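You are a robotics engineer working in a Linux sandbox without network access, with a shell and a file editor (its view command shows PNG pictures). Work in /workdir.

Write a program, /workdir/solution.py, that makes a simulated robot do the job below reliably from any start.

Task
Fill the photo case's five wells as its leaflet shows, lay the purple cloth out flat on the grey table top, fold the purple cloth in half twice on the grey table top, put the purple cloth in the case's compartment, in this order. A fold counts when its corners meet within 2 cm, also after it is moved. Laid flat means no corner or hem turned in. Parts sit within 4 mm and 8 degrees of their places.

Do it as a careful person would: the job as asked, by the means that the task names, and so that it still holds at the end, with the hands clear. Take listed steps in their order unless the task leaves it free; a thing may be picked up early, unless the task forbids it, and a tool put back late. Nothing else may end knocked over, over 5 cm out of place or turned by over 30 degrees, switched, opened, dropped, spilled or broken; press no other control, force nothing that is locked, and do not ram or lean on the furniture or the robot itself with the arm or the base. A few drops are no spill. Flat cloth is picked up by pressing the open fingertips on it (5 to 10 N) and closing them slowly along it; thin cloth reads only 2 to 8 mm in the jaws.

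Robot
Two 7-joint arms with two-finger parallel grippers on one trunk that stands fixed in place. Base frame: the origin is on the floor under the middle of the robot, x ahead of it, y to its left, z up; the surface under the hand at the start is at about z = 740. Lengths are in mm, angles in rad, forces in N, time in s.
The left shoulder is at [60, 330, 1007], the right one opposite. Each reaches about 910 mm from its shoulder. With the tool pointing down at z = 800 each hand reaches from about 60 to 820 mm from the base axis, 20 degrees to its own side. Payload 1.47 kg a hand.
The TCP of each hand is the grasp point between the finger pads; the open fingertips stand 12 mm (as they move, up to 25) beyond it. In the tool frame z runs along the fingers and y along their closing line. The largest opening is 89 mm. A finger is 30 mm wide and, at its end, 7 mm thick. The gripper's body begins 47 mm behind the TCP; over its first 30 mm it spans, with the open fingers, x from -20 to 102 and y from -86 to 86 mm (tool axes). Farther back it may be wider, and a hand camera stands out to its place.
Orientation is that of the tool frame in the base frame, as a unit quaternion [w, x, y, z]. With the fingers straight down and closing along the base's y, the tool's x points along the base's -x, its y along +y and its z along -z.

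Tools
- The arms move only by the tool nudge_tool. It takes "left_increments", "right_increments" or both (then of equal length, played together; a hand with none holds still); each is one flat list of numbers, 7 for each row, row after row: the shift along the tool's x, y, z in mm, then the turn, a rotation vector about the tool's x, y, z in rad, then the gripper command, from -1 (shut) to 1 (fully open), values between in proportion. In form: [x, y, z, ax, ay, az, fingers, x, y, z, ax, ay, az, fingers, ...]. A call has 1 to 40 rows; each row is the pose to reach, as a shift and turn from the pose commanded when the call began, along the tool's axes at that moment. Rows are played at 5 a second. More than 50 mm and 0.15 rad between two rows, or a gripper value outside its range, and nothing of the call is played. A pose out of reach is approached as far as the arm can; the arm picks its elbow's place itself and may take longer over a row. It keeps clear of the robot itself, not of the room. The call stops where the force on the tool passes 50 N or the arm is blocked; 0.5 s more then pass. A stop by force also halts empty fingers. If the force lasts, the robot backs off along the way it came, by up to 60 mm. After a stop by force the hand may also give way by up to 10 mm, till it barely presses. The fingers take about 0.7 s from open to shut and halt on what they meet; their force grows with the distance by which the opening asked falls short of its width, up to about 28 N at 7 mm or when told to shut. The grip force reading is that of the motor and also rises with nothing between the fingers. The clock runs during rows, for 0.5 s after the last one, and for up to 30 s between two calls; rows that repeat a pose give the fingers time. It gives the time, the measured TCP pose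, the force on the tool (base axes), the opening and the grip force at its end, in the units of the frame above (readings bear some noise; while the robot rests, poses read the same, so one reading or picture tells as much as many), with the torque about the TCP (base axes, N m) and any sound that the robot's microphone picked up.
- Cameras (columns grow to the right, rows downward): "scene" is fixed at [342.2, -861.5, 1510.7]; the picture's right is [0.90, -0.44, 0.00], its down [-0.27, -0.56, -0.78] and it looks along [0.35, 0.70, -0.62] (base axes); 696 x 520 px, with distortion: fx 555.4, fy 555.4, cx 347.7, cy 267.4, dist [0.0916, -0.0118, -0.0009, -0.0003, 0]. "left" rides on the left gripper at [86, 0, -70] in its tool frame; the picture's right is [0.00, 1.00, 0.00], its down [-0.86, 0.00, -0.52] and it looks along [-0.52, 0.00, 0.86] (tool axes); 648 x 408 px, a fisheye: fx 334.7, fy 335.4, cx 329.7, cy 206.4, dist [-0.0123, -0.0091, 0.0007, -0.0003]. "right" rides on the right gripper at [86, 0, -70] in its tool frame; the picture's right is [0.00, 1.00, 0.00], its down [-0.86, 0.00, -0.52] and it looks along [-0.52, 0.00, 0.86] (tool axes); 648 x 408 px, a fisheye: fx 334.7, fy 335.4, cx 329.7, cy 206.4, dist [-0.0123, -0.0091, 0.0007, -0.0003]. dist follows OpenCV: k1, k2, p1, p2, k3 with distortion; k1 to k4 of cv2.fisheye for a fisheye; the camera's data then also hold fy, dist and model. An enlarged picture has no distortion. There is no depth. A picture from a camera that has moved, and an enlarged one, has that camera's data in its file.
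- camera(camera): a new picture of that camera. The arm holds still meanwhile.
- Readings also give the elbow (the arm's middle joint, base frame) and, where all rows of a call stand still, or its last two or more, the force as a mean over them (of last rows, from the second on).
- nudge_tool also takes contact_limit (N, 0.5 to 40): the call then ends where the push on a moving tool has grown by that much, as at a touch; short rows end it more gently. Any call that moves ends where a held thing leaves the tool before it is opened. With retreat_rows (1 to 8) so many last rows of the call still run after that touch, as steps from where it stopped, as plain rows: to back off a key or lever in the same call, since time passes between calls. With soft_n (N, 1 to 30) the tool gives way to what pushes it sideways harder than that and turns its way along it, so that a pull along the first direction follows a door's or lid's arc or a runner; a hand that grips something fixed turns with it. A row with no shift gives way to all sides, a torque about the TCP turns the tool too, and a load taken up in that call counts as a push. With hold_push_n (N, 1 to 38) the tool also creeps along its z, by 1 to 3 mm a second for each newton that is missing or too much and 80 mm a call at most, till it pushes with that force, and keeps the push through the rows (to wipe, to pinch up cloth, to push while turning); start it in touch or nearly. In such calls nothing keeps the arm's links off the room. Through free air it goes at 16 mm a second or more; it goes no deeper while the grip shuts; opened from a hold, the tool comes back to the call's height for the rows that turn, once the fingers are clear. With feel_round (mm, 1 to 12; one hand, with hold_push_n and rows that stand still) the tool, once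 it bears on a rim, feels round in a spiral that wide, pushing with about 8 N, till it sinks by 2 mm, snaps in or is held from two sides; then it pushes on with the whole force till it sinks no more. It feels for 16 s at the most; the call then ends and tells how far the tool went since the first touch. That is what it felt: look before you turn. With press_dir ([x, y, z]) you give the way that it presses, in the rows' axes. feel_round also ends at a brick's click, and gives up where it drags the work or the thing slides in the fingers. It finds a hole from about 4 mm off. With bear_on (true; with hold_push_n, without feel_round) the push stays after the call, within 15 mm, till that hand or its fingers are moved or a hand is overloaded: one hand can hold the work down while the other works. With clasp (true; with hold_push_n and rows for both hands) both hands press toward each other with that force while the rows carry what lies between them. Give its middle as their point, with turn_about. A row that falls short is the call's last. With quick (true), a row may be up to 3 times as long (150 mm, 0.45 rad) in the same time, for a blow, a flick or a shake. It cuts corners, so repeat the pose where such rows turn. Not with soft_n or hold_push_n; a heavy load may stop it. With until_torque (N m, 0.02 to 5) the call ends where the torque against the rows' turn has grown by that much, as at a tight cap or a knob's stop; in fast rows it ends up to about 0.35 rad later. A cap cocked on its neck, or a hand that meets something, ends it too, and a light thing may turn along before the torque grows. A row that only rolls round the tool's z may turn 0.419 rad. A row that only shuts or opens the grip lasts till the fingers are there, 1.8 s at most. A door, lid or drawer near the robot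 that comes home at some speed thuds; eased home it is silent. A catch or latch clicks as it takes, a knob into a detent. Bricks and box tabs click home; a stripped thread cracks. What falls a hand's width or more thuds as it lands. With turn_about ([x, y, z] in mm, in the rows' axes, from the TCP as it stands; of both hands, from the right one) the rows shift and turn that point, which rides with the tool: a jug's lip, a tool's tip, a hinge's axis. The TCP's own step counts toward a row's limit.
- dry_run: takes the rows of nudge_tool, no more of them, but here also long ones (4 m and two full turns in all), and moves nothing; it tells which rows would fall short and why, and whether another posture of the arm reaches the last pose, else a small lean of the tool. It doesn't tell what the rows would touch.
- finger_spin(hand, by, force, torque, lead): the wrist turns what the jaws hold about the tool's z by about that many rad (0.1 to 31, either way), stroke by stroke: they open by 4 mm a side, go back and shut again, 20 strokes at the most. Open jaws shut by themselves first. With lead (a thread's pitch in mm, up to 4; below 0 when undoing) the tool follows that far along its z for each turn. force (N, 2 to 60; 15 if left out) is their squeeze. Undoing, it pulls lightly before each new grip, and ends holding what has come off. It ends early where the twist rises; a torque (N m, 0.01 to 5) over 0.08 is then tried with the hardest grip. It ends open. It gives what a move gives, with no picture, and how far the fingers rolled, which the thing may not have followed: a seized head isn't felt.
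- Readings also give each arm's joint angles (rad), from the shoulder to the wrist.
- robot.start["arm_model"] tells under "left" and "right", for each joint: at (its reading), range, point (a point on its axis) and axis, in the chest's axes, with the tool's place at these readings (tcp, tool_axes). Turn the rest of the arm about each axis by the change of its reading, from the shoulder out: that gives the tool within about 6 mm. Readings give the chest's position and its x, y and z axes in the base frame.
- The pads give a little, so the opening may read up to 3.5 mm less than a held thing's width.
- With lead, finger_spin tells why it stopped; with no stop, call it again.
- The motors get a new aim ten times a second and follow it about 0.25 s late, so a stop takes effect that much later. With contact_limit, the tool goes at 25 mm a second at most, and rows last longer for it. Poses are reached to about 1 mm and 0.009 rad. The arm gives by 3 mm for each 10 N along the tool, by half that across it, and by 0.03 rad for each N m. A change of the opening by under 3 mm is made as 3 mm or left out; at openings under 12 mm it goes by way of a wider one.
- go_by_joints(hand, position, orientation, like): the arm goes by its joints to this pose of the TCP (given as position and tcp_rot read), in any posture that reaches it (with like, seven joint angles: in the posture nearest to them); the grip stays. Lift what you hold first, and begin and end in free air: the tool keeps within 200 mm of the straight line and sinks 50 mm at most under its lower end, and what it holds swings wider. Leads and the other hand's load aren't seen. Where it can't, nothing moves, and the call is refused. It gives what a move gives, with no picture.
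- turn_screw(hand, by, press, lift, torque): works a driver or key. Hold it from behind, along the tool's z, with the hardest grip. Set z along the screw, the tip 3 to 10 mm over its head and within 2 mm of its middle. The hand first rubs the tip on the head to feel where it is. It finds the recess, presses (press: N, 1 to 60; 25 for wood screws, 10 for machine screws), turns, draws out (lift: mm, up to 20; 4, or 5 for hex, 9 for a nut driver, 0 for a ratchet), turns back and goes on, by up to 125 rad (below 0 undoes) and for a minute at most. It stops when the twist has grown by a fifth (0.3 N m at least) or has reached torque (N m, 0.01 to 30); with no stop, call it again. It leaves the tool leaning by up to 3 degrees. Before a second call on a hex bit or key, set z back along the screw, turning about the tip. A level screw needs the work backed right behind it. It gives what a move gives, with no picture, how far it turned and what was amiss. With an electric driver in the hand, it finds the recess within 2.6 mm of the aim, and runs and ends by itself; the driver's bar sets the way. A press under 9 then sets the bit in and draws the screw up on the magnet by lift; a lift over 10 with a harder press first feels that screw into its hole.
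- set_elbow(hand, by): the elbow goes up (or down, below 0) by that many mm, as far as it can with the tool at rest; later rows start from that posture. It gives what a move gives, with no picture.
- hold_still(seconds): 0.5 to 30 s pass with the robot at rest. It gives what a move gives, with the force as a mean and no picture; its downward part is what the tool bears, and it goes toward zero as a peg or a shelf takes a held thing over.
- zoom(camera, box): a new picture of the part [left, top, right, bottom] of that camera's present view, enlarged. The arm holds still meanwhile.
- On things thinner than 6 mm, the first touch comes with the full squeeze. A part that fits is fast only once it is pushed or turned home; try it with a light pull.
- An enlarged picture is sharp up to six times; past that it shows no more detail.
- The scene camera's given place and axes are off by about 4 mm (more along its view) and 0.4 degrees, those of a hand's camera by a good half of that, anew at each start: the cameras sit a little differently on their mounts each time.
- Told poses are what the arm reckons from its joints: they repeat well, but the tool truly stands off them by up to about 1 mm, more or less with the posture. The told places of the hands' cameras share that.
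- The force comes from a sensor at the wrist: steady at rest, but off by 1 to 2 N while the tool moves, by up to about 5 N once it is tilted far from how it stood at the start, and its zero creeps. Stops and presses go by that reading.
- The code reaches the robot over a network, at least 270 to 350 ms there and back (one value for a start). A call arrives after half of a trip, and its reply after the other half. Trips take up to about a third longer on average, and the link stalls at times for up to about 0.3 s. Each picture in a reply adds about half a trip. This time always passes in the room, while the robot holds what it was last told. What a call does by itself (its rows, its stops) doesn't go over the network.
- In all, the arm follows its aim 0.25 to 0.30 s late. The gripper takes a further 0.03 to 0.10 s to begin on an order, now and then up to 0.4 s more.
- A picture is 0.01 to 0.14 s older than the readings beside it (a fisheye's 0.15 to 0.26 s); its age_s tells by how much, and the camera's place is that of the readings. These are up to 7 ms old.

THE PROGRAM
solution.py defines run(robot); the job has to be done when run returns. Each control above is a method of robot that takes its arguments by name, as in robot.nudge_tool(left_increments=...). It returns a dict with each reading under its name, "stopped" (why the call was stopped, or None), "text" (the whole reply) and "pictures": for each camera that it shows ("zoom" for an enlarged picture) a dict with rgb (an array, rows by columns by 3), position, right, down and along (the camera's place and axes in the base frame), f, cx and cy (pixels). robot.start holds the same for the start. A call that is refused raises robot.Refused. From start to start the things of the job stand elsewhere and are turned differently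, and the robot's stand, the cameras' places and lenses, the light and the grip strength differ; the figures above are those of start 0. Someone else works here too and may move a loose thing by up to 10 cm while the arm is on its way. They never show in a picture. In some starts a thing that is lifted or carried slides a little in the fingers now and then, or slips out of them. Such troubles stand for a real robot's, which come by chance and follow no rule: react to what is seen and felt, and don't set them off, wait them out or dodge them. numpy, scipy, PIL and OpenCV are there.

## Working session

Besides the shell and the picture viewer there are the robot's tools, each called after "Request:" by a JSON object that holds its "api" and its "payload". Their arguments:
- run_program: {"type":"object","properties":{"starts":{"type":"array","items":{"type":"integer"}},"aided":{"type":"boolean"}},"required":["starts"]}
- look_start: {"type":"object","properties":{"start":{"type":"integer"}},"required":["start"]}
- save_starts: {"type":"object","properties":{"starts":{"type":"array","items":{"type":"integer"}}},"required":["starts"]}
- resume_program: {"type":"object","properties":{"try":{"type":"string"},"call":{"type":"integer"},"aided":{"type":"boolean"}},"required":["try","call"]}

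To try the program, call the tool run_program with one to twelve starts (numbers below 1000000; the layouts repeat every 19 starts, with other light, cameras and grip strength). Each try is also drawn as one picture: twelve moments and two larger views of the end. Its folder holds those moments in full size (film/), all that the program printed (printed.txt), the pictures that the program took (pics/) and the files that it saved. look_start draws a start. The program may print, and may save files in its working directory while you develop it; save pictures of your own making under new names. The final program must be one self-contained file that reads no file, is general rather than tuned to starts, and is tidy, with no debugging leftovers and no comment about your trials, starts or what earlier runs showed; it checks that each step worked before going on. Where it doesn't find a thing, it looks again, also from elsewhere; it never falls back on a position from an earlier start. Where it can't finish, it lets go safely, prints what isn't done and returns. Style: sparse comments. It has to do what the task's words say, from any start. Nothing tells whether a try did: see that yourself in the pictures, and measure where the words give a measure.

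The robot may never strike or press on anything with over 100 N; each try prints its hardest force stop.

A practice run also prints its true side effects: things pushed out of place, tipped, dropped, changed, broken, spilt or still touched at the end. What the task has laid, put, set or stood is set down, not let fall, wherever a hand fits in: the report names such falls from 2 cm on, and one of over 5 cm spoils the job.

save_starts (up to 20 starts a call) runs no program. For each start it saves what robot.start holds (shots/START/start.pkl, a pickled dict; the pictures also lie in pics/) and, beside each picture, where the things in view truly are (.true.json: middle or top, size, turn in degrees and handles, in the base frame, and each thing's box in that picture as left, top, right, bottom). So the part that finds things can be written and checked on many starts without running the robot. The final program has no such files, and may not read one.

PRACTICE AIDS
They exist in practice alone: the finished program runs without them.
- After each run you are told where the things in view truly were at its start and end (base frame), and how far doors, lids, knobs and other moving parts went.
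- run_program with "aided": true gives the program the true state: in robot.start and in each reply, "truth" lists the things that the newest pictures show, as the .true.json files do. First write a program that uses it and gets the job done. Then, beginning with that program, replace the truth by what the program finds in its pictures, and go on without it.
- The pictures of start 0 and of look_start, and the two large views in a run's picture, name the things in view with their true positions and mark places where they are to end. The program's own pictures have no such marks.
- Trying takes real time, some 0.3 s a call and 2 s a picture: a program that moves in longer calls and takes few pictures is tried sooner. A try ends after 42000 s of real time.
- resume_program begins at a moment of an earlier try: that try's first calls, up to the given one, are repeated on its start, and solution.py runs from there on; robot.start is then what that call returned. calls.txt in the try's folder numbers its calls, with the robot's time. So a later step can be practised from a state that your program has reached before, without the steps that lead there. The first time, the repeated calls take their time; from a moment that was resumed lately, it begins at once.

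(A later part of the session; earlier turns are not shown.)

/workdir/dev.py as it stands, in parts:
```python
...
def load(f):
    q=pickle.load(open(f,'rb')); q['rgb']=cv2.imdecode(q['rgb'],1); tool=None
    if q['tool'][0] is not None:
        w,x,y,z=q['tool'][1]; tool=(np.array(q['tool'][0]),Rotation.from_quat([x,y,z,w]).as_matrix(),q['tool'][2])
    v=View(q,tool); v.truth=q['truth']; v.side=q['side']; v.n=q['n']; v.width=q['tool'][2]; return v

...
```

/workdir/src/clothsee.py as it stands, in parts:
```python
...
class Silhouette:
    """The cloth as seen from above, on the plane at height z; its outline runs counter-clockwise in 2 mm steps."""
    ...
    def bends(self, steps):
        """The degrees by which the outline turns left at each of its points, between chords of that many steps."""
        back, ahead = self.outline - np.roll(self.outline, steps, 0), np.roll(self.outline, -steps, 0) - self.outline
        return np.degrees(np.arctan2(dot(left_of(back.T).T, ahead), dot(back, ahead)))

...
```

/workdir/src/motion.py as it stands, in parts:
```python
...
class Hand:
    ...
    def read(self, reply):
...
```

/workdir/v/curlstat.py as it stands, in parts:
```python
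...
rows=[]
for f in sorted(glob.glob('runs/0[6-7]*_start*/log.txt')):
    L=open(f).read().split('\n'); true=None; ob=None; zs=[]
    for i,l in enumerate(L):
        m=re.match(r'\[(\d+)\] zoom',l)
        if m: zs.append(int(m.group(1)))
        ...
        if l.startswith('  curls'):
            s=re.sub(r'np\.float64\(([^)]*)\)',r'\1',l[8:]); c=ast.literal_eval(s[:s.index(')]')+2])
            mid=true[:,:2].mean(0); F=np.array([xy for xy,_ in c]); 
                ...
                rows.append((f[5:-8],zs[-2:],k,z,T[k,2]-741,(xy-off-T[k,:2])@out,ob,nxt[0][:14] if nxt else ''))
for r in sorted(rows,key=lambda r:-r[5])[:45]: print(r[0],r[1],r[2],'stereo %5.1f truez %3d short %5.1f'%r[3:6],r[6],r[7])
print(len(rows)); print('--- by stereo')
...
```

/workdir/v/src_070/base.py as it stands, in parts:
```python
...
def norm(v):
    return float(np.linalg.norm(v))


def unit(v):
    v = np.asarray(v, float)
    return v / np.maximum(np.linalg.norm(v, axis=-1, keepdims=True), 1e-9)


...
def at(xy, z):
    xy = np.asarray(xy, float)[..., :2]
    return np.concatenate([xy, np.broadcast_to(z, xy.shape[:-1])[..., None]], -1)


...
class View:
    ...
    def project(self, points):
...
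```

```bash
cd /workdir; cat > v/cc.py <<'E'
from dev import *
import re,ast
cases=[('072_start398',206,210,1),('066_start182',242,246,1),('066_start184',252,256,1),('069_start212',211,215,0),('072_start389',633,636,2),('069_start215',221,225,1),
('069_start221',225,229,1),('069_start223',397,400,3),('065_start168',58,62,1),('069_start213',276,280,1),('072_start381',197,200,2),('072_start398',206,210,3)]
tiles=[]
for run,a,b,k in cases:
    L=open(f'runs/{run}/log.txt').read().split('\n'); i=[j for j,l in enumerate(L) if l.startswith(f'[{b}]')][0]
    l=[l for l in L[i:] if l.startswith('  curls')][0]; s=re.sub(r'np\.float64\(([^)]*)\)',r'\1',l[8:]); c=ast.literal_eval(s[:s.index(')]')+2]); xy=np.array(c[k][0])
    row=[]
    for n in (a,b):
        try: v=load(f'runs/{run}/pk/{n:03d}.pkl')
        except Exception as e: print(run,e); row.append(np.zeros((240,240,3),np.uint8)); continue
        u=v.project(at(xy,742)[None])[0]; x,y=u.round().astype(int)
        im=cv2.copyMakeBorder(v.rgb,60,60,60,60,cv2.BORDER_CONSTANT)[y+20:y+100,x+20:x+100]
        im=np.ascontiguousarray(cv2.resize(np.uint8(np.clip(im,0,255)),(240,240),interpolation=cv2.INTER_CUBIC)[:,:,::-1]); cv2.putText(im,f'{run[-3:]} c{k} {c[k][1]:.0f}',(3,14),0,0.5,(0,255,255),1); row.append(im)
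    tiles.append(np.hstack(row))
cv2.imwrite('v/a.png',np.vstack([np.hstack(tiles[i:i+3]) for i in range(0,12,3)]))
E
grep -n "class View" -A60 src/base.py | head -120; ./py v/cc.py
```

```text
159:class View:
160-    """A picture with its camera model."""
161-
162-    def __init__(self, picture, tool=None, mount=None, cast=(0, 0, 0)):
163-        self.rgb = np.ascontiguousarray(picture["rgb"], np.uint8)
164-        self.size = np.array(self.rgb.shape[1::-1])
165-        self.cast = cast
166-        self.told_origin = np.array(picture["position"], float)
167-        axes = np.array([picture["right"], picture["down"], picture["along"]], float).T
168-        u, _, vt = np.linalg.svd(axes)
169-        self.told_axes = u @ vt
170-        self.focal = np.array([picture["f"], picture.get("fy", picture["f"])], float)
171-        self.centre = np.array([picture["cx"], picture["cy"]], float)
172-        self.model = picture.get("model")
173-        self.dist = np.array(picture.get("dist", np.zeros(5)), float)
174-        self.tool = tool
175-        self.remount(mount)
176-
177-    def remount(self, mount):
178-        self.origin, self.axes = self.told_origin, self.told_axes
179-        if mount is not None and self.tool is not None:
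180-            tool_rot = self.tool[1]
181-            self.origin = self.told_origin + tool_rot @ mount[:3]
182-            self.axes = Rotation.from_rotvec(tool_rot @ mount[3:] / 1000).as_matrix() @ self.told_axes
183-
184-    @cached_property
185-    def raw_tone(self):
186-        red, green, blue = cv2.split(np.log((cv2.GaussianBlur(self.rgb.astype(np.float32), (0, 0), 0.8) + 8) / 160))
187-        tone = cv2.merge([red - green, green - blue, (red + green + blue) / 3])
188-        for block in [*finger_blocks(self.tool[2]), GRIPPER_BODY[0]] if self.tool else []:
189-            points = self.tool[0] + skin([block + [[-1], [1]]], 15) @ self.tool[1].T
190-            hull = cv2.convexHull(np.int32(np.clip(self.project(points), -9999, 9999)))
191-            cv2.fillConvexPoly(tone, hull, (np.nan,) * 3)
192-        return tone
193-
194-    def tone_at(self, pixels):
195-        """Logs of red over green, green over blue and brightness; NaN outside the picture and on the gripper."""
196-        flat = np.asarray(pixels, np.float32).reshape(-1, 2)
197-        rows = np.zeros((len(flat) // 1024 + 1, 1024, 2), np.float32)
198-        rows.reshape(-1, 2)[:len(flat)] = np.clip(flat, -9, 9999)
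199-        tone = cv2.remap(self.raw_tone, rows, None, cv2.INTER_LINEAR, borderValue=(np.nan,) * 3)
200-        return tone.reshape(-1, 3)[:len(flat)].reshape(np.shape(pixels)[:-1] + (3,)) - np.float32(self.cast)
201-
202-    def tone(self, points):
203-        return self.tone_at(self.project(points))
204-
205-    def _spread(self, theta):
206-        k, t2 = self.dist, theta * theta
207-        return 1 + t2 * (k[0] + t2 * (k[1] + t2 * (k[2] + t2 * k[3])))
208-
209-    def _distort(self, xy):
210-        k1, k2, p1, p2, k3 = self.dist
211-        x, y = xy[..., 0], xy[..., 1]
212-        r2 = np.minimum(x * x + y * y, 1.5)
213-        gain = 1 + r2 * (k1 + r2 * (k2 + r2 * k3))
214-        return np.stack([x * gain + 2 * p1 * x * y + p2 * (r2 + 2 * x * x),
215-                         y * gain + p1 * (r2 + 2 * y * y) + 2 * p2 * x * y], -1)
216-
217-    def project(self, points):
218-        local = (np.asarray(points, float) - self.origin) @ self.axes
219-        if self.model == "fisheye":
```

View /workdir/v/a.png

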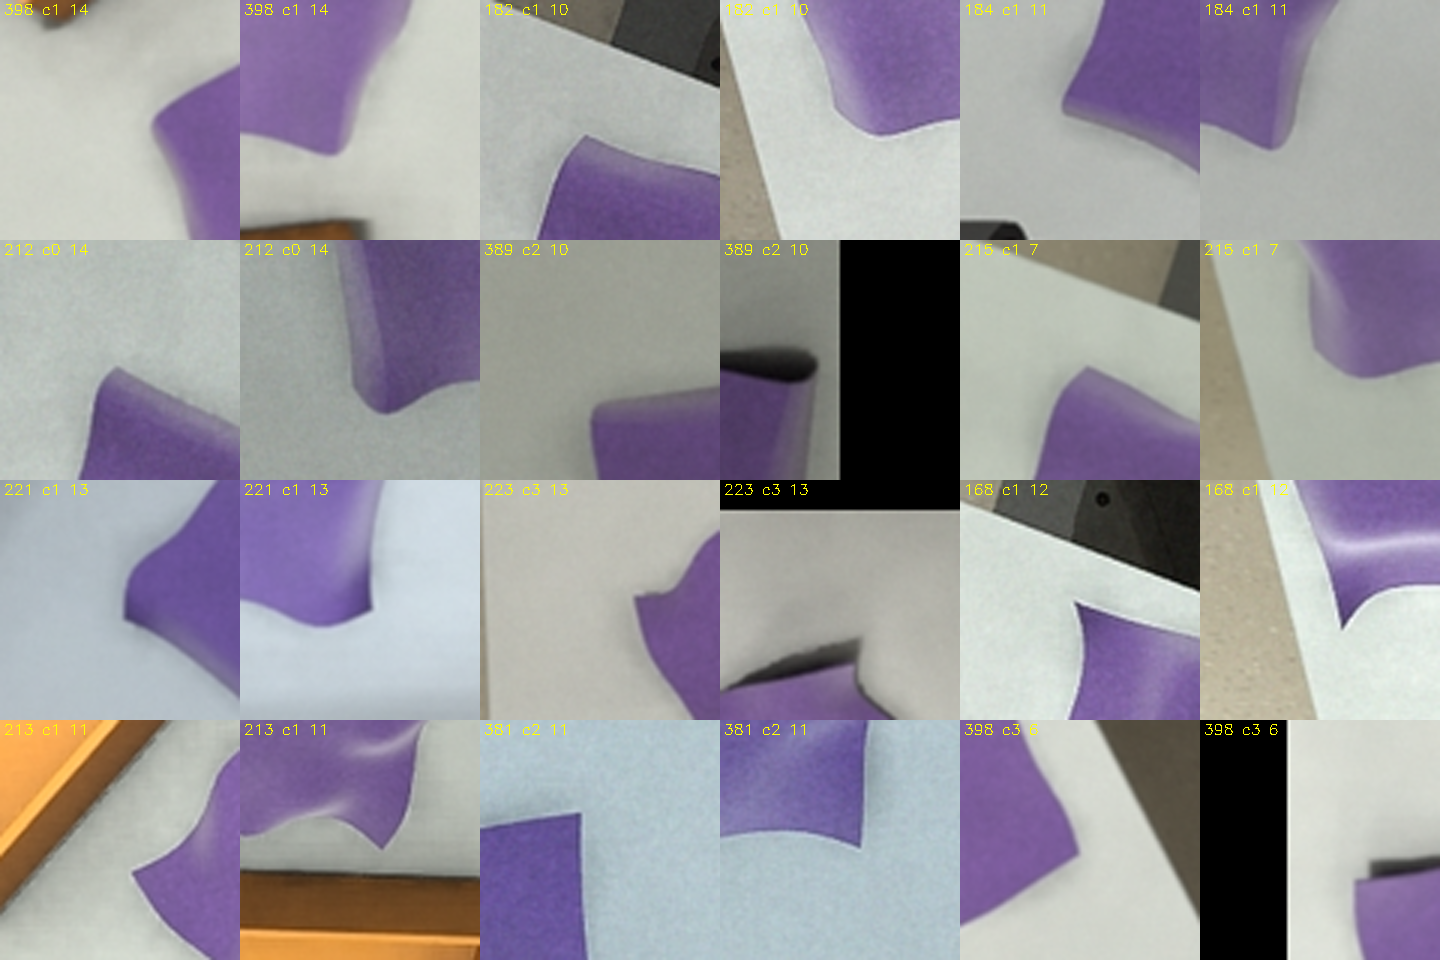

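```bash
cd /workdir; cat > v/round.py <<'E'
from dev import *
import re,ast,glob,pickle
import builtins
say=lambda *a:None
rows=[]
for f in sorted(glob.glob('runs/0[6-7]*_start*/log.txt')):
    L=open(f).read().split('\n'); true=None; zs=[]; run=f[5:-8]
    for i,l in enumerate(L):
        m=re.match(r'\[(\d+)\] zoom',l)
        if m: zs.append(int(m.group(1)))
        if l.startswith('   true'): true=np.array(ast.literal_eval(l[8:l.index(']]')+2]),float)
        if l.startswith('  curls'):
            s=re.sub(r'np\.float64\(([^)]*)\)',r'\1',l[8:]); c=ast.literal_eval(s[:s.index(')]')+2])
            F=np.array([xy for xy,_ in c]); mid=F.mean(0)
            T=np.array([true[np.linalg.norm(true[:,:2]-xy,axis=1).argmin()] for xy in F]); off=np.median(F-T[:,:2],0)
            try: S=[Silhouette(load(f'runs/{run}/pk/{n:03d}.pkl'),mid,742) for n in zs[-2:]]
            except FileNotFoundError: continue
            for k,(xy,z) in enumerate(c):
                out=unit(xy-mid); m=[]
                for s in S:
                    near=np.linalg.norm(s.outline-xy,axis=1)<25
                    m.append([s.bends(n)[near].max() if near.any() else 0 for n in (2,3,5)])
                rows.append((run,zs[-2:],k,z,T[k,2]-741,(xy-off-T[k,:2])@out,np.array(m)))
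pickle.dump(rows,open('v/round.pkl','wb'))
for r in sorted(rows,key=lambda r:-r[3])[:48]: print(r[0],r[1],r[2],'stereo %5.1f truez %3d short %5.1f'%r[3:6],r[6].round().astype(int).tolist(),'ARCH' if r[3]-r[4]>5 else '')
print('--- roundest')
for r in sorted(rows,key=lambda r:r[6][:,1].sum())[:30]: print(r[0],r[1],r[2],'stereo %5.1f truez %3d short %5.1f'%r[3:6],r[6].round().astype(int).tolist(),'ARCH' if r[3]-r[4]>5 else '')
E
./py v/round.py
```

```text
069_start212 [211, 215] 0 stereo  14.3 truez   5 short   1.8 [[45, 58, 76], [55, 72, 89]] ARCH
072_start398 [206, 210] 1 stereo  14.0 truez   0 short   7.8 [[43, 56, 69], [69, 82, 96]] ARCH
069_start221 [225, 229] 1 stereo  13.1 truez  14 short   8.9 [[49, 55, 63], [50, 53, 62]] 
069_start223 [397, 400] 3 stereo  12.9 truez  14 short  12.6 [[72, 83, 82], [67, 67, 60]] 
069_start223 [197, 201] 1 stereo  12.6 truez  12 short   8.6 [[40, 48, 59], [57, 68, 77]] 
065_start168 [58, 62] 1 stereo  11.7 truez  13 short   8.1 [[96, 106, 108], [113, 125, 131]] 
066_start184 [252, 256] 1 stereo  10.7 truez   0 short   2.4 [[77, 81, 90], [74, 86, 101]] ARCH
069_start213 [276, 280] 1 stereo  10.7 truez  13 short   9.5 [[65, 76, 84], [87, 98, 106]] 
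072_start381 [197, 200] 2 stereo  10.7 truez  12 short   6.6 [[71, 83, 88], [91, 99, 110]] 
069_start223 [397, 400] 1 stereo  10.5 truez  11 short  10.7 [[42, 43, 50], [50, 62, 70]] 
066_start182 [242, 246] 1 stereo   9.7 truez   0 short   6.8 [[47, 57, 68], [39, 50, 66]] ARCH
069_start221 [225, 229] 3 stereo   9.6 truez  12 short   4.5 [[64, 72, 77], [40, 44, 52]] 
072_start389 [633, 636] 2 stereo   9.6 truez   0 short   2.2 [[65, 68, 75], [60, 69, 68]] ARCH
065_start166 [155, 159] 2 stereo   9.5 truez  11 short   6.1 [[66, 74, 82], [96, 103, 104]] 
065_start167 [126, 129] 3 stereo   9.3 truez  11 short  -1.7 [[88, 95, 101], [74, 79, 84]] 
065_start171 [216, 219] 2 stereo   9.1 truez  14 short   3.3 [[85, 86, 90], [98, 107, 111]] 
072_start389 [633, 636] 1 stereo   9.0 truez   2 short   0.7 [[67, 71, 80], [47, 51, 67]] ARCH
069_start222 [200, 203] 1 stereo   7.9 truez   9 short   3.0 [[60, 65, 65], [79, 86, 90]] 
072_start389 [633, 636] 3 stereo   7.7 truez  12 short   3.5 [[63, 75, 86], [62, 63, 68]] 
069_start215 [221, 225] 1 stereo   7.3 truez   0 short   2.5 [[49, 57, 63], [39, 48, 62]] ARCH
072_start389 [268, 271] 0 stereo   7.3 truez  13 short   5.7 [[26, 29, 37], [20, 20, 29]] 
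065_start171 [216, 219] 0 stereo   6.7 truez   9 short   1.3 [[64, 73, 84], [52, 62, 72]] 
065_start169 [91, 100] 1 stereo   6.6 truez   0 short   1.0 [[51, 58, 60], [30, 37, 50]] ARCH
066_start178 [218, 222] 3 stereo   6.2 truez   7 short   2.1 [[66, 76, 84], [69, 79, 86]] 
066_start182 [242, 246] 2 stereo   6.0 truez   4 short   1.8 [[55, 61, 71], [38, 45, 58]] 
072_start398 [206, 210] 3 stereo   6.0 truez   8 short  10.6 [[47, 50, 63], [47, 49, 64]] 
069_start218 [280, 288] 1 stereo   5.9 truez   7 short  -2.8 [[105, 107, 109], [101, 114, 121]] 
069_start214 [190, 194] 2 stereo   5.8 truez   6 short   1.3 [[76, 84, 93], [90, 93, 97]] 
069_start219 [223, 227] 3 stereo   5.8 truez   7 short  -0.3 [[99, 110, 121], [95, 109, 117]] 
069_start223 [397, 400] 0 stereo   5.5 truez   8 short   2.3 [[75, 86, 96], [82, 92, 100]] 
069_start220 [240, 243] 1 stereo   5.3 truez   3 short   3.0 [[49, 57, 66], [35, 34, 50]] 
065_start166 [155, 159] 3 stereo   5.1 truez   2 short   1.3 [[47, 49, 64], [69, 76, 82]] 
072_start380 [332, 335] 1 stereo   5.1 truez   0 short  -4.3 [[54, 62, 64], [26, 35, 52]] ARCH
066_start180 [365, 368] 3 stereo   5.0 truez   9 short   1.1 [[78, 82, 85], [54, 60, 70]] 
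065_start167 [126, 129] 1 stereo   4.9 truez   4 short  -1.7 [[90, 94, 96], [82, 86, 94]] 
065_start175 [81, 89] 1 stereo   4.5 truez   6 short  -1.0 [[72, 81, 89], [75, 89, 99]] 
065_start171 [216, 219] 1 stereo   4.3 truez   6 short  -2.9 [[84, 91, 85], [80, 89, 95]] 
069_start219 [223, 227] 2 stereo   4.3 truez   0 short   7.4 [[41, 44, 56], [25, 29, 43]] 
072_start396 [277, 280] 3 stereo   4.2 truez   6 short   0.0 [[62, 68, 82], [53, 65, 70]] 
069_start215 [221, 225] 2 stereo   4.1 truez   4 short   0.4 [[77, 90, 100], [91, 104, 113]] 
065_start172 [53, 61] 2 stereo   3.9 truez   5 short   2.1 [[61, 68, 73], [63, 72, 80]] 
066_start187 [231, 235] 2 stereo   3.8 truez   0 short   0.4 [[43, 54, 68], [36, 39, 46]] 
072_start390 [220, 224] 2 stereo   3.8 truez   0 short   4.6 [[47, 54, 61], [25, 29, 40]] 
072_start380 [332, 335] 3 stereo   3.7 truez   0 short  -2.9 [[38, 47, 63], [68, 70, 76]] 
072_start390 [220, 224] 3 stereo   3.6 truez   0 short   0.3 [[38, 46, 58], [62, 71, 79]] 
072_start389 [492, 495] 1 stereo   3.5 truez   6 short  12.2 [[79, 91, 104], [91, 102, 86]] 
072_start396 [277, 280] 0 stereo   3.5 truez   3 short   0.0 [[68, 78, 89], [55, 64, 80]] 
065_start170 [117, 121] 2 stereo   3.4 truez   0 short   0.0 [[48, 53, 63], [79, 83, 86]] 
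--- roundest
072_start389 [268, 271] 0 stereo   7.3 truez  13 short   5.7 [[26, 29, 37], [20, 20, 29]] 
072_start389 [492, 495] 3 stereo   1.9 truez  13 short  11.3 [[37, 42, 47], [19, 19, 25]] 
069_start219 [223, 227] 2 stereo   4.3 truez   0 short   7.4 [[41, 44, 56], [25, 29, 43]] 
065_start173 [238, 241] 2 stereo  -1.1 truez   0 short   8.5 [[24, 29, 38], [42, 49, 46]] 
069_start223 [197, 201] 2 stereo  -1.5 truez   0 short   4.1 [[26, 36, 46], [41, 44, 53]] 
072_start390 [220, 224] 2 stereo   3.8 truez   0 short   4.6 [[47, 54, 61], [25, 29, 40]] 
069_start216 [190, 194] 1 stereo   3.0 truez   0 short   1.1 [[47, 55, 63], [31, 32, 43]] 
069_start214 [190, 194] 0 stereo   1.0 truez   0 short   3.6 [[23, 29, 36], [55, 61, 65]] 
072_start393 [251, 254] 1 stereo   1.5 truez   0 short  -2.8 [[50, 58, 65], [28, 33, 46]] 
069_start220 [240, 243] 1 stereo   5.3 truez   3 short   3.0 [[49, 57, 66], [35, 34, 50]] 
066_start187 [231, 235] 2 stereo   3.8 truez   0 short   0.4 [[43, 54, 68], [36, 39, 46]] 
072_start383 [253, 257] 1 stereo   1.9 truez   0 short   3.2 [[43, 49, 60], [38, 44, 49]] 
065_start169 [91, 100] 1 stereo   6.6 truez   0 short   1.0 [[51, 58, 60], [30, 37, 50]] ARCH
072_start393 [251, 254] 3 stereo  -0.0 truez   0 short  -1.6 [[28, 40, 51], [48, 56, 66]] 
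066_start177 [241, 244] 1 stereo  -1.0 truez   0 short  -2.9 [[67, 75, 81], [18, 20, 26]] 
069_start218 [280, 288] 0 stereo  -2.5 truez   0 short  -0.0 [[56, 62, 67], [30, 35, 42]] 
072_start380 [332, 335] 1 stereo   5.1 truez   0 short  -4.3 [[54, 62, 64], [26, 35, 52]] ARCH
066_start179 [203, 206] 0 stereo   0.3 truez  -2 short   3.5 [[37, 43, 54], [44, 55, 66]] 
065_start172 [53, 61] 3 stereo  -0.8 truez   0 short  -0.7 [[42, 49, 55], [41, 49, 59]] 
072_start389 [492, 495] 0 stereo  -1.7 truez   0 short   0.7 [[43, 51, 59], [38, 47, 57]] 
066_start183 [236, 244] 2 stereo  -4.0 truez   0 short  -1.5 [[42, 50, 57], [42, 49, 57]] 
072_start382 [262, 265] 1 stereo   3.2 truez   0 short  -2.3 [[50, 57, 65], [32, 42, 49]] 
072_start398 [206, 210] 3 stereo   6.0 truez   8 short  10.6 [[47, 50, 63], [47, 49, 64]] 
069_start222 [200, 203] 2 stereo  -1.2 truez   0 short  -1.7 [[42, 49, 56], [41, 51, 62]] 
069_start223 [197, 201] 0 stereo   1.2 truez   0 short   5.1 [[48, 54, 62], [38, 49, 57]] 
069_start223 [397, 400] 2 stereo  -0.8 truez   0 short   3.3 [[51, 56, 63], [39, 47, 58]] 
069_start217 [259, 263] 0 stereo  -0.3 truez   0 short   3.6 [[40, 48, 61], [45, 56, 64]] 
066_start187 [231, 235] 0 stereo  -0.4 truez   0 short   3.2 [[42, 47, 53], [48, 57, 67]] 
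069_start215 [221, 225] 1 stereo   7.3 truez   0 short   2.5 [[49, 57, 63], [39, 48, 62]] ARCH
066_start180 [365, 368] 1 stereo  -1.3 truez   0 short   1.0 [[49, 59, 72], [39, 46, 52]] 
```

```bash
cd /workdir; ls -t v/*.py | head -30; cat v/e62.py 2>/dev/null | head -60; cat build.py
```

```text
v/round.py
v/cc.py
v/curlstat.py
v/slips.py
v/t2.py
v/x_71.py
v/t.py
v/stowt.py
v/p87.py
v/sfeat.py
v/png.py
v/scrop.py
v/final_070.py
v/t1.py
v/p86.py
v/x_drop.py
v/pg.py
v/chg.py
v/p85.py
v/p84.py
v/p83.py
v/puck1.py
v/p82.py
v/p81.py
v/insp2.py
v/p80.py
v/p79.py
v/insp.py
v/p78.py
v/lens2.py
"""build.py [dev]: dev = thin loader of a frozen copy with logging; else the final file"""
import sys,re,time
src=''.join(open(f'/workdir/src/{f}.py').read() for f in open('/workdir/src/ORDER').read().split())
if sys.argv[1:]:
    spy=open('/workdir/dev.py').read(); spy=spy[spy.index('class Spy'):]
    out=src+'\nimport sys,time,pickle,os,json\n'+spy
    for f in sys.argv[2:]: out+=open(f).read()
else:
    lines=[l for l in src.split('\n') if not re.match(r'\s*(say\(|Spy\.me)',l) and not l.endswith('# dev')]
    out='\n'.join(lines)
compile(out,'solution.py','exec'); open('/workdir/solution.py','w').write(out); print(len(out.split('\n')),'lines')
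```

```bash
cd /workdir; cat src/room.py; cat src/motion.py
```

```text
# ---------------------------------------------------------------- what stands where

WELL_PLAY = 1.0


class Room:
    def __init__(self, robot):
        self.robot = robot
        self.table = self.case = self.board = self.leaflet = self.heap = None
        self.cloth = self.overview = self.first_look = None
        self.wells, self.parts = {}, {}
        self.sightings, self.false_leads = [], []

    def survey(self):
        robot, left, right = self.robot, self.robot.left, self.robot.right
        for x, y in ((480, -230), (420, -160), (550, -300)):
            robot.follow({left: [(*left.vantage(at([x, y + 490], TABLE_Z), 590, 90, -18), MAX_OPENING)],
                          right: [(*right.vantage(at([x, y], TABLE_Z), 590, 270, -26, 26), MAX_OPENING)]})
            views = [robot.look(left), robot.look(right)]
            for hand, view in zip((left, right), views):
                hand.cast = view.cast = colour_cast(view)
            self.table = find_table(*views)
            if self.take_in(views) and self.heap:
                return
        raise GiveUp("the case or the cloth was not found")

    def take_in(self, views):
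        case, heap = find_case(views[-1], self.table), find_heap(views, self.table)
        if heap is not None:
            self.cloth, self.heap = heap.mean(0), Prism(heap, TABLE_Z + 55)
        if case is not None:
            self.case, self.board, self.overview = case, find_board(views[-1], self.table), views[-1]
            known = [thing for thing in (self.case, self.board, self.heap) if thing]
            self.leaflet = find_leaflet(views[-1], self.table, known) or self.leaflet
            say("  room", self.table.centre, case.centre, case.yaw, self.cloth)
        return case is not None

    def look_for_case(self):
        robot, hand = self.robot, self.robot.right
        for yaw in (270, 180, 90):
            target = at(np.minimum(self.case.centre, [550, -180]), TABLE_Z)
            robot.travel(hand, *hand.vantage(target, 560, yaw, -24, 24))
            if self.take_in([robot.look(hand)]):
                return
        raise GiveUp("the case was not found")

    def check_case(self, view):
        """Look for the case anew unless the picture shows it where it was."""
        case = find_case(view, self.table)
        if case is None or np.abs(case.corners() - self.case.corners()).max() > 15:
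            self.robot.rearrange({})
            self.look_for_case()

    def compartment(self):
        return Box(self.case.point(COMPARTMENT_AT), self.case.yaw, *COMPARTMENT_SIZE)

    def foam(self):
        return Box(self.case.point(FOAM_AT), self.case.yaw, *FOAM_SIZE)

    def well_view(self, yaw, distance=290, along=0):
        hand, target = self.robot.right, at(self.case.point(np.add(FOAM_AT, [0, along])), CASE_TOP)
        yaw += bearing(target - hand.shoulder)
        self.robot.travel(hand, *hand.vantage(target, distance, yaw, -12 if distance > 250 else 0, 20))
        return self.robot.zoom(hand, target, 0.42 * distance)

    def measure_wells(self, first_yaw):
        """Find the wells, give each its part by width, and learn how the right camera sits."""
        kinds = sorted(KINDS, key=lambda kind: -kind.radius)
        views = [self.well_view(first_yaw)]
        wells = find_wells(views[0], self.foam())
        if wells is None or np.abs(wells[:, 2] - [kind.radius + WELL_PLAY for kind in kinds]).max() > 2:
            return False
        wells[:, 2] = [kind.radius + WELL_PLAY for kind in kinds]
        views += [self.well_view(*pose) for pose in ((-70, 180, -50), (-160,), (-250,), (-250, 180, 50))]
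        mount, places, seen = calibrate(views, wells)
        say("  calibrated", mount, seen * 100)
        if seen > 0.8:
            self.robot.right.mount = mount
            self.overview.remount(mount)
            self.case = find_case(self.overview, self.table) or self.case
            self.wells = dict(zip(kinds, self.case.local(places)))
        return seen > 0.8

    def well(self, kind):
        return self.case.point(self.wells[kind])

    def ground(self, xy):
        if self.case.gap(xy) < 0:
            return CASE_FLOOR if self.compartment().gap(xy) < 0 else CASE_TOP
        return BOARD_TOP if self.board and self.board.gap(xy) < 0 else TABLE_Z

    def look_for_parts(self, kinds, attempt):
        """Note roughly where those parts are; each attempt looks from another place."""
        robot, hand = self.robot, self.robot.right
        corner = self.table.centre - self.table.half
        shift, yaw = (((240, 220), 270), ((240, 260), 180), ((200, 180), 90), ((300, 420), 270))[attempt % 4]
        robot.travel(hand, *hand.vantage(at(corner + shift, TABLE_Z), 480, yaw, -15, 20), MAX_OPENING)
        robot.untangle(hand)
        view = robot.look(hand)
        self.parts = {kind: part for kind, part in self.parts.items() if kind not in kinds}

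        def allowed(grid):
            free = (self.table.gap(grid) < (0 if attempt < 2 else 90)) & (grid[..., 0] < corner[0] + 450)
            free &= np.linalg.norm(grid - hand.shoulder[:2], axis=-1) < 730
            if self.leaflet:
                free &= self.leaflet.gap(grid) > 20
            return free if self.first_look else free & (self.case.gap(grid) > 0)

        self.sightings = spot_parts(view, None if attempt % 4 else self.first_look, kinds, allowed, self.ground)
        self.first_look = self.first_look or view
        self.parts.update({kind: leads[0] for kind in kinds if (leads := self.leads(kind))})
        for kind in kinds: say("  spotted", kind.name, [(p.centre[:2].round().tolist(), round(p.score * 100)) for p in self.leads(kind)])  # dev

    def leads(self, kind):
        """The sightings of that kind, the most promising first."""
        def promise(part):
            def here(others):
                return [other for other in others if norm((other.centre - part.centre)[:2]) < 24]

            rival = any(other.score > part.score for other in here(self.sightings))
            refuted = sum(other.kind is kind for other in here(self.false_leads))
            return part.score - 0.15 * rival - 0.25 * refuted - 0.3 * (self.foam().gap(part.centre) < 10)

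        return sorted((part for part in self.sightings if part.kind is kind), key=promise, reverse=True)

    def furniture(self):
        return [thing for thing in (self.case, self.board, self.leaflet) if thing]

    def obstacles(self):
        case = self.case
        walls = [Box(case.point(middle), case.yaw, *size, CASE_TOP) for middle, size in CASE_BLOCKS]
        neighbour = Box(self.table.centre - [0, TABLE_SIZE[1] + 10], 0, *TABLE_SIZE, TABLE_Z + 70)
        stand = [Box(hand.shoulder, 0, 150, 150, hand.shoulder[2] + 80) for hand in self.robot.hands]
        return walls + self.furniture()[1:] + stand + [neighbour, Box([0, 0], 0, 380, 940, TABLE_Z + 20)]

    def clearance(self, hand, position, rot, opening, skip=None):
        """How far the gripper and the wrist stay from what stands on the table, and from its top but for the fingertips."""
        things = self.obstacles() + [part for kind, part in self.parts.items() if kind is not skip]
        local = gripper_points(round(opening))
        points = np.vstack([position + local @ rot.T, hand.shoulder + Posture(hand, position, rot).wrist])
        height = points[:, 2] - TABLE_Z + np.r_[np.where(local[:, 2] > -20, 12, 0), 0]
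        gaps = np.min([height] + [thing.distance(points) for thing in things], axis=0)
        return float(min(gaps[:-1].min(), gaps[-1] - 75))


# ---------------------------------------------------------------- motion

UPPER_ARM, FOREARM, WRIST = (52.5, 293.0), (77.5, 342.5), (76.0, 246.0)
TOOL_BALLS = np.array([[0, 0, 5, 18], [0, 35, -55, 30], [0, -35, -55, 30], [0, 25, -120, 42], [0, -25, -120, 42], [-35, 0, -104, 22],
                       [92, 0, -85, 24], [55, 0, -95, 22], [0, 0, -180, 55], [0, 0, -240, 55]], float)


class Posture:
    """An arm with its elbow straight up, for one pose of the tool or a stack of them."""

    def __init__(self, hand, position, rot):
        self.shoulder, self.position, self.rot = hand.shoulder, np.asarray(position, float), rot
        upper, fore, along = np.hypot(*UPPER_ARM), np.hypot(*FOREARM), rot[..., 2]
        back = self.position - WRIST[1] * along - hand.shoulder
        hinge = unit(np.cross(UP, back))
        for _ in range(6):
            self.wrist = back + WRIST[0] * unit(np.cross(hinge, along))
            out, length = unit(at(self.wrist, 0)), np.linalg.norm(self.wrist, axis=-1)
            slope = np.arccos(self.wrist[..., 2] / length)
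            lift, drop = (np.arccos(np.clip((a * a + length ** 2 - b * b) / (2 * a * length), -1, 1))
                          for a, b in ((upper, fore), (fore, upper)))
            tilt = slope + drop + np.arctan2(*FOREARM)
            self.forearm = at(out * np.sin(tilt)[..., None], np.cos(tilt))
            before, hinge = hinge, unit(np.cross(self.forearm, along))
        self.elbow = upper * at(out * np.sin(slope - lift)[..., None], np.cos(slope - lift))
        level, lean = np.cross(UP, out), slope - lift - np.arctan2(*UPPER_ARM)
        twist = np.arctan2(dot(np.cross(level, hinge), self.forearm), dot(level, hinge))
        bend = np.arccos(np.clip(dot(self.forearm, along), -1, 1))
        self.roll = np.arctan2(-dot(hinge, rot[..., 0]), -dot(hinge, rot[..., 1]))
        self.joints = np.stack([hand.sense * np.arctan2(out[..., 1], out[..., 0]), lean, 0 * lean, tilt - lean,
                                hand.sense * twist, bend, hand.sense * self.roll], -1)
        # Radians to spare before a joint's end or a singularity.
        self.ease = np.min([2.9 - np.abs(self.roll), bend - 0.2, 2.45 - bend, 1.9 - np.abs(twist),
                            tilt - lean - 0.75, 3.12 - tilt + lean, 100 * dot(before, hinge) - 99], axis=0)

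    @cached_property
    def balls(self):
        """Rows of centre and radius that cover the arm: the gripper first, the upper arm last."""
        arm = [(self.wrist - reach * self.forearm, 60) for reach in range(0, 301, 60)]
        arm += [(self.elbow * share, 75) for share in (1, 0.66, 0.33, 0)]
        return np.vstack([np.c_[self.position + TOOL_BALLS[:, :3] @ self.rot.T, TOOL_BALLS[:, 3]],
                          [np.r_[self.shoulder + centre, radius] for centre, radius in arm]])


def ball_gap(first, second):
    return float((np.linalg.norm(first[:, None, :3] - second[:, :3], axis=2) - first[:, 3:] - second[:, 3]).min())


class Hand:
    def __init__(self, side, start):
        self.side = side
        model = start["arm_model"][side]
        self.shoulder, self.sense = np.add(model["point"][0], start["chest position"]), np.sign(model["axis"][0][2])
        self.mount, self.cast = np.zeros(6), np.zeros(3)
        self.lens = start["pictures"][side]
        self.read(start)
        self.opening = self.width

    def read(self, reply):
        w, x, y, z = reply[self.side + "_tcp_rot"]
        self.rot = Rotation.from_quat([x, y, z, w]).as_matrix()
        self.pos = np.array(reply[self.side + "_position"], float)
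        self.force = np.array(reply[self.side + "_ft_force"], float)  # dev
        self.width = float(reply[self.side + "_width"])
        self.elbow = np.array(reply[self.side + "_elbow"], float) - self.shoulder
        self.joints = np.array(reply[self.side + "_joint angles"], float)
        self.roll = self.sense * self.joints[6]

    def reaches(self, position, rot, spare=0.0):
        return Posture(self, position, rot).ease > spare

    def viewpoint(self):
        """The camera as it stands now, for aiming; it holds no present picture."""
        axes = self.rot @ turn([0, 1, 0], -CAMERA_PITCH)
        return View(dict(self.lens, position=self.pos + self.rot @ CAMERA_IN_TOOL,
                         right=axes[:, 1], down=-axes[:, 0], along=axes[:, 2]))

    def view(self, picture):
        return View(picture, (self.pos, self.rot, self.width), self.mount, self.cast)

    def yaw(self):
        return bearing(self.rot[:, 1]) - 90

    def twist(self, pose=None):
        """The yaw of a pose or of the present one, counted from the arm's own bearing and kept off the wrist's stop."""
        position, rot, *_ = pose or (self.pos, self.rot)
        return np.clip((bearing(rot[:, 1]) - 90 - bearing(position - self.shoulder)) % 360, 60, 300)

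    def fingertips(self):
        return self.pos + tip_length(20) * self.rot[:, 2]

    def rest(self, pose=None):
        return self.shoulder + [310, 100 * np.sign(self.shoulder[1]), 25], tool_axes(self.twist(pose)), None

    def vantage(self, target, distance, yaw, pitch=0, off=22):
        """A pose near that yaw in which the camera sees the target, `off` degrees from the fingers' line."""
        axis = at(left_of(self.shoulder - target), 0)
        ways = product((0, 15, -15, 30, -30, 45), range(-180, 180, 20))
        for lean, swerve in sorted(ways, key=lambda way: 3 * abs(way[0]) + abs(way[1])):
            rot = turn(axis, lean) @ tool_axes(yaw + swerve, pitch)
            posture = Posture(self, target - rot @ (CAMERA_IN_TOOL + distance * turn([0, 1, 0], -off)[:, 2]), rot)
            if posture.ease > 0 and norm(posture.wrist[:2]) > 190:
                return posture.position, rot
        raise GiveUp(f"the {self.side} hand cannot get a view of {np.round(target)}")

    def turn_between(self, roll_now, rot_from, position, rot_to):
        """Split a turn into a swing of the tool's z and the roll that stays off the wrist's stop."""
        axis = np.cross(rot_from[:, 2], rot_to[:, 2])
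        swing = unit(axis) * np.arctan2(norm(axis), rot_from[:, 2] @ rot_to[:, 2])
        swung = Rotation.from_rotvec(swing).as_matrix() @ rot_from
        roll = np.arctan2(rot_to[:, 0] @ swung[:, 1], rot_to[:, 0] @ swung[:, 0])
        if abs(roll) > 0.15:
            roll += 2 * np.pi * np.round((Posture(self, position, rot_to).roll - roll_now - roll) / (2 * np.pi))
        return swing, roll, roll_now + roll


class Robot:
    """Moves and pictures in the base frame."""

    def __init__(self, api):
        self.api, self.stopped = api, None
        self.left, self.right = self.hands = Hand("left", api.start), Hand("right", api.start)

    def note(self, reply):
        self.left.read(reply)
        self.right.read(reply)
        self.stopped = reply["stopped"]

    def play(self, tracks, **options):
        """Play rows of (position, axes, opening) per hand; False if a call was cut short."""
        count = len(next(iter(tracks.values())))
        first = last = 0
        while last < count:
            rows, last = {hand: [] for hand in tracks}, first
            while last < min(count, first + 40):
                steps = {hand: np.r_[hand.rot.T @ (track[last][0] - hand.pos),
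                                     Rotation.from_matrix(hand.rot.T @ track[last][1]).as_rotvec(),
                                     np.clip(2 * track[last][2] / MAX_OPENING - 1, -1, 1)]
                         for hand, track in tracks.items()}
                if max(norm(step[3:6]) for step in steps.values()) > 2.9:
                    break
                for hand, step in steps.items():
                    rows[hand] += np.round(step, 5).tolist()
                last += 1
            self.note(self.api.nudge_tool(**{hand.side + "_increments": rows[hand] for hand in rows}, **options))
            aims = {hand: track[last - 1] for hand, track in tracks.items()}
            for hand, aim in aims.items():
                hand.opening = aim[2]
            if self.stopped or any(norm(hand.pos - aim[0]) > 16 or norm(hand.rot - aim[1]) > 0.2 for hand, aim in aims.items()):
                return False
            first = last - 1
        return True

    def rows(self, paths, speed=240.0, spin=0.72):
        """Rows that take hands together through waypoints (position, axes, opening); None keeps a value."""
        tracks = {hand: [] for hand in paths}
        state = {hand: (hand.pos, hand.rot, hand.opening, hand.roll) for hand in paths}
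        for index in range(len(next(iter(paths.values())))):
            legs, count = {}, 1
            for hand, path in paths.items():
                pos, rot, opening, wrist = state[hand]
                goal = [old if new is None else new for old, new in zip(state[hand], path[index])]
                shift = np.asarray(goal[0], float) - pos
                swing, roll, wrist = hand.turn_between(wrist, rot, pos + shift, goal[1])
                legs[hand] = (pos, shift, rot, swing, roll, opening, goal[2] - opening)
                state[hand] = (pos + shift, goal[1], goal[2], wrist)
                count = max(count, int(np.ceil(5 * max(norm(shift) / speed, np.hypot(norm(swing), roll) / spin))))
            for hand, (pos, shift, rot, swing, roll, opening, spread) in legs.items():
                for s in np.arange(1, count + 1) / count:
                    axes = Rotation.from_rotvec(swing * s).as_matrix() @ rot @ turn(UP, np.degrees(roll * s))
                    tracks[hand].append((pos + shift * s, axes, opening + spread * s))
        return tracks

    def follow(self, paths, speed=240.0, settle=1, **options):
        return self.play({hand: track + track[-1:] * settle for hand, track in self.rows(paths, speed).items()}, **options)

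    def rearrange(self, goals, again=True):
        """Take hands to their goals and an idle one to rest, in the order that keeps the arms apart."""
        def nearest(paths):
            balls = [[Posture(hand, *row[:2]).balls for row in track] for hand, track in self.rows(paths).items()]
            return round(min(30, *map(ball_gap, *balls)) / 3)

        stay, goals = (None, None, None), {hand: goals.get(hand) or hand.rest() for hand in self.hands}
        orders = [{hand: [goals[hand]] for hand in self.hands}]
        orders += [{first: [goals[first], stay], second: [stay, goals[second]]} for first, second in (self.hands, self.hands[::-1])]
        orders += [{hand: [hand.rest(), hand.rest(goals[hand]), *path] for hand, path in order.items()} for order in orders]
        if self.follow(max(orders, key=nearest)):
            return True
        say("  REARRANGE FAILED")
        for hand in 2 * self.hands:
            if again and norm(hand.pos - hand.rest()[0]) > 20:
                self.move(hand, at(hand.pos, max(hand.pos[2], TABLE_Z + 180)))
                self.swing_to(hand, *hand.rest()[:2])
        return again and self.rearrange(goals, False)

    def move(self, hand, position=None, rot=None, opening=None, **options):
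        return self.follow({hand: [(position, rot, opening)]}, **options)

    def travel(self, hand, position, rot, opening=None, floor=TABLE_Z + 130):
        """Go there by way of a height at which the hand clears what is on the table; if the arm falls short, by way of its rest."""
        def go():
            path = [(at(hand.pos, floor), None, None)] if hand.pos[2] < floor - 1 else []
            if position[2] < floor:
                path.append((at(position, floor), rot, opening))
            return self.follow({hand: path + [(position, rot, opening)]})

        if not go() and not self.stopped:
            say("  TRAVEL FAILED")
            if not self.follow({hand: [hand.rest()]}):
                self.swing_to(hand, *hand.rest()[:2])
            self.swing_to(hand, at(position, max(position[2], TABLE_Z + 200)), rot)
            go()

    def swing_to(self, hand, position, rot):
        """Go by the joints to that pose with the elbow up, if there is a way."""
        x, y, z, w = Rotation.from_matrix(rot).as_quat()
        with suppress(self.api.Refused):
            self.note(self.api.go_by_joints(hand=hand.side, position=position.tolist(), orientation=[w, x, y, z],
                                            like=Posture(hand, position, rot).joints.tolist()))

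    def untangle(self, hand):
        """In free air, bring an elbow that has drifted round back to the top."""
        upright = Posture(hand, hand.pos, hand.rot)
        with suppress(self.api.Refused):
            if norm(hand.elbow - upright.elbow) > 80:
                self.note(self.api.set_elbow(hand=hand.side, by=float(max(upright.elbow[2] - hand.elbow[2], 10))))
        if norm(hand.elbow - upright.elbow) > 110 or abs(hand.joints[2]) > 1.0:
            self.swing_to(hand, upright.position, upright.rot)

    def grip(self, hands, opening, rows=1, settle=1, **options):
        """Open or shut; of jaws held aslant the lower finger stays in its place."""
        tracks = {}
        for hand in hands:
            widths = np.interp(range(1, rows + settle + 1), (0, rows), (hand.opening, opening))
            tracks[hand] = [(hand.pos + upper_side(hand.rot) * (max(width, 4) - max(hand.opening, 4)) / 2, hand.rot, width)
                            for width in widths]
        return self.play(tracks, **options)

    def look(self, hand, bare=False):
        """A wide picture; unless bare, the gripper is masked in it."""
        picture = self.api.camera(camera=hand.side)["pictures"][hand.side]
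        return View(picture, cast=hand.cast) if bare else hand.view(picture)

    def zoom(self, hand, centre, radius):
        """An enlarged picture of the ball of that radius round `centre`."""
        aim = hand.viewpoint()
        pixels, size = aim.project(centre + radius * heading(np.arange(0, 360, 45)) @ aim.axes[:, :2].T), aim.size
        low = np.clip(pixels.min(0), 0, size - 40)
        box = np.r_[low, np.clip(pixels.max(0), low + 39, size - 1)]
        picture = self.api.zoom(camera=hand.side, box=np.round(box).tolist())["pictures"]["zoom"]
        return hand.view(picture)
```

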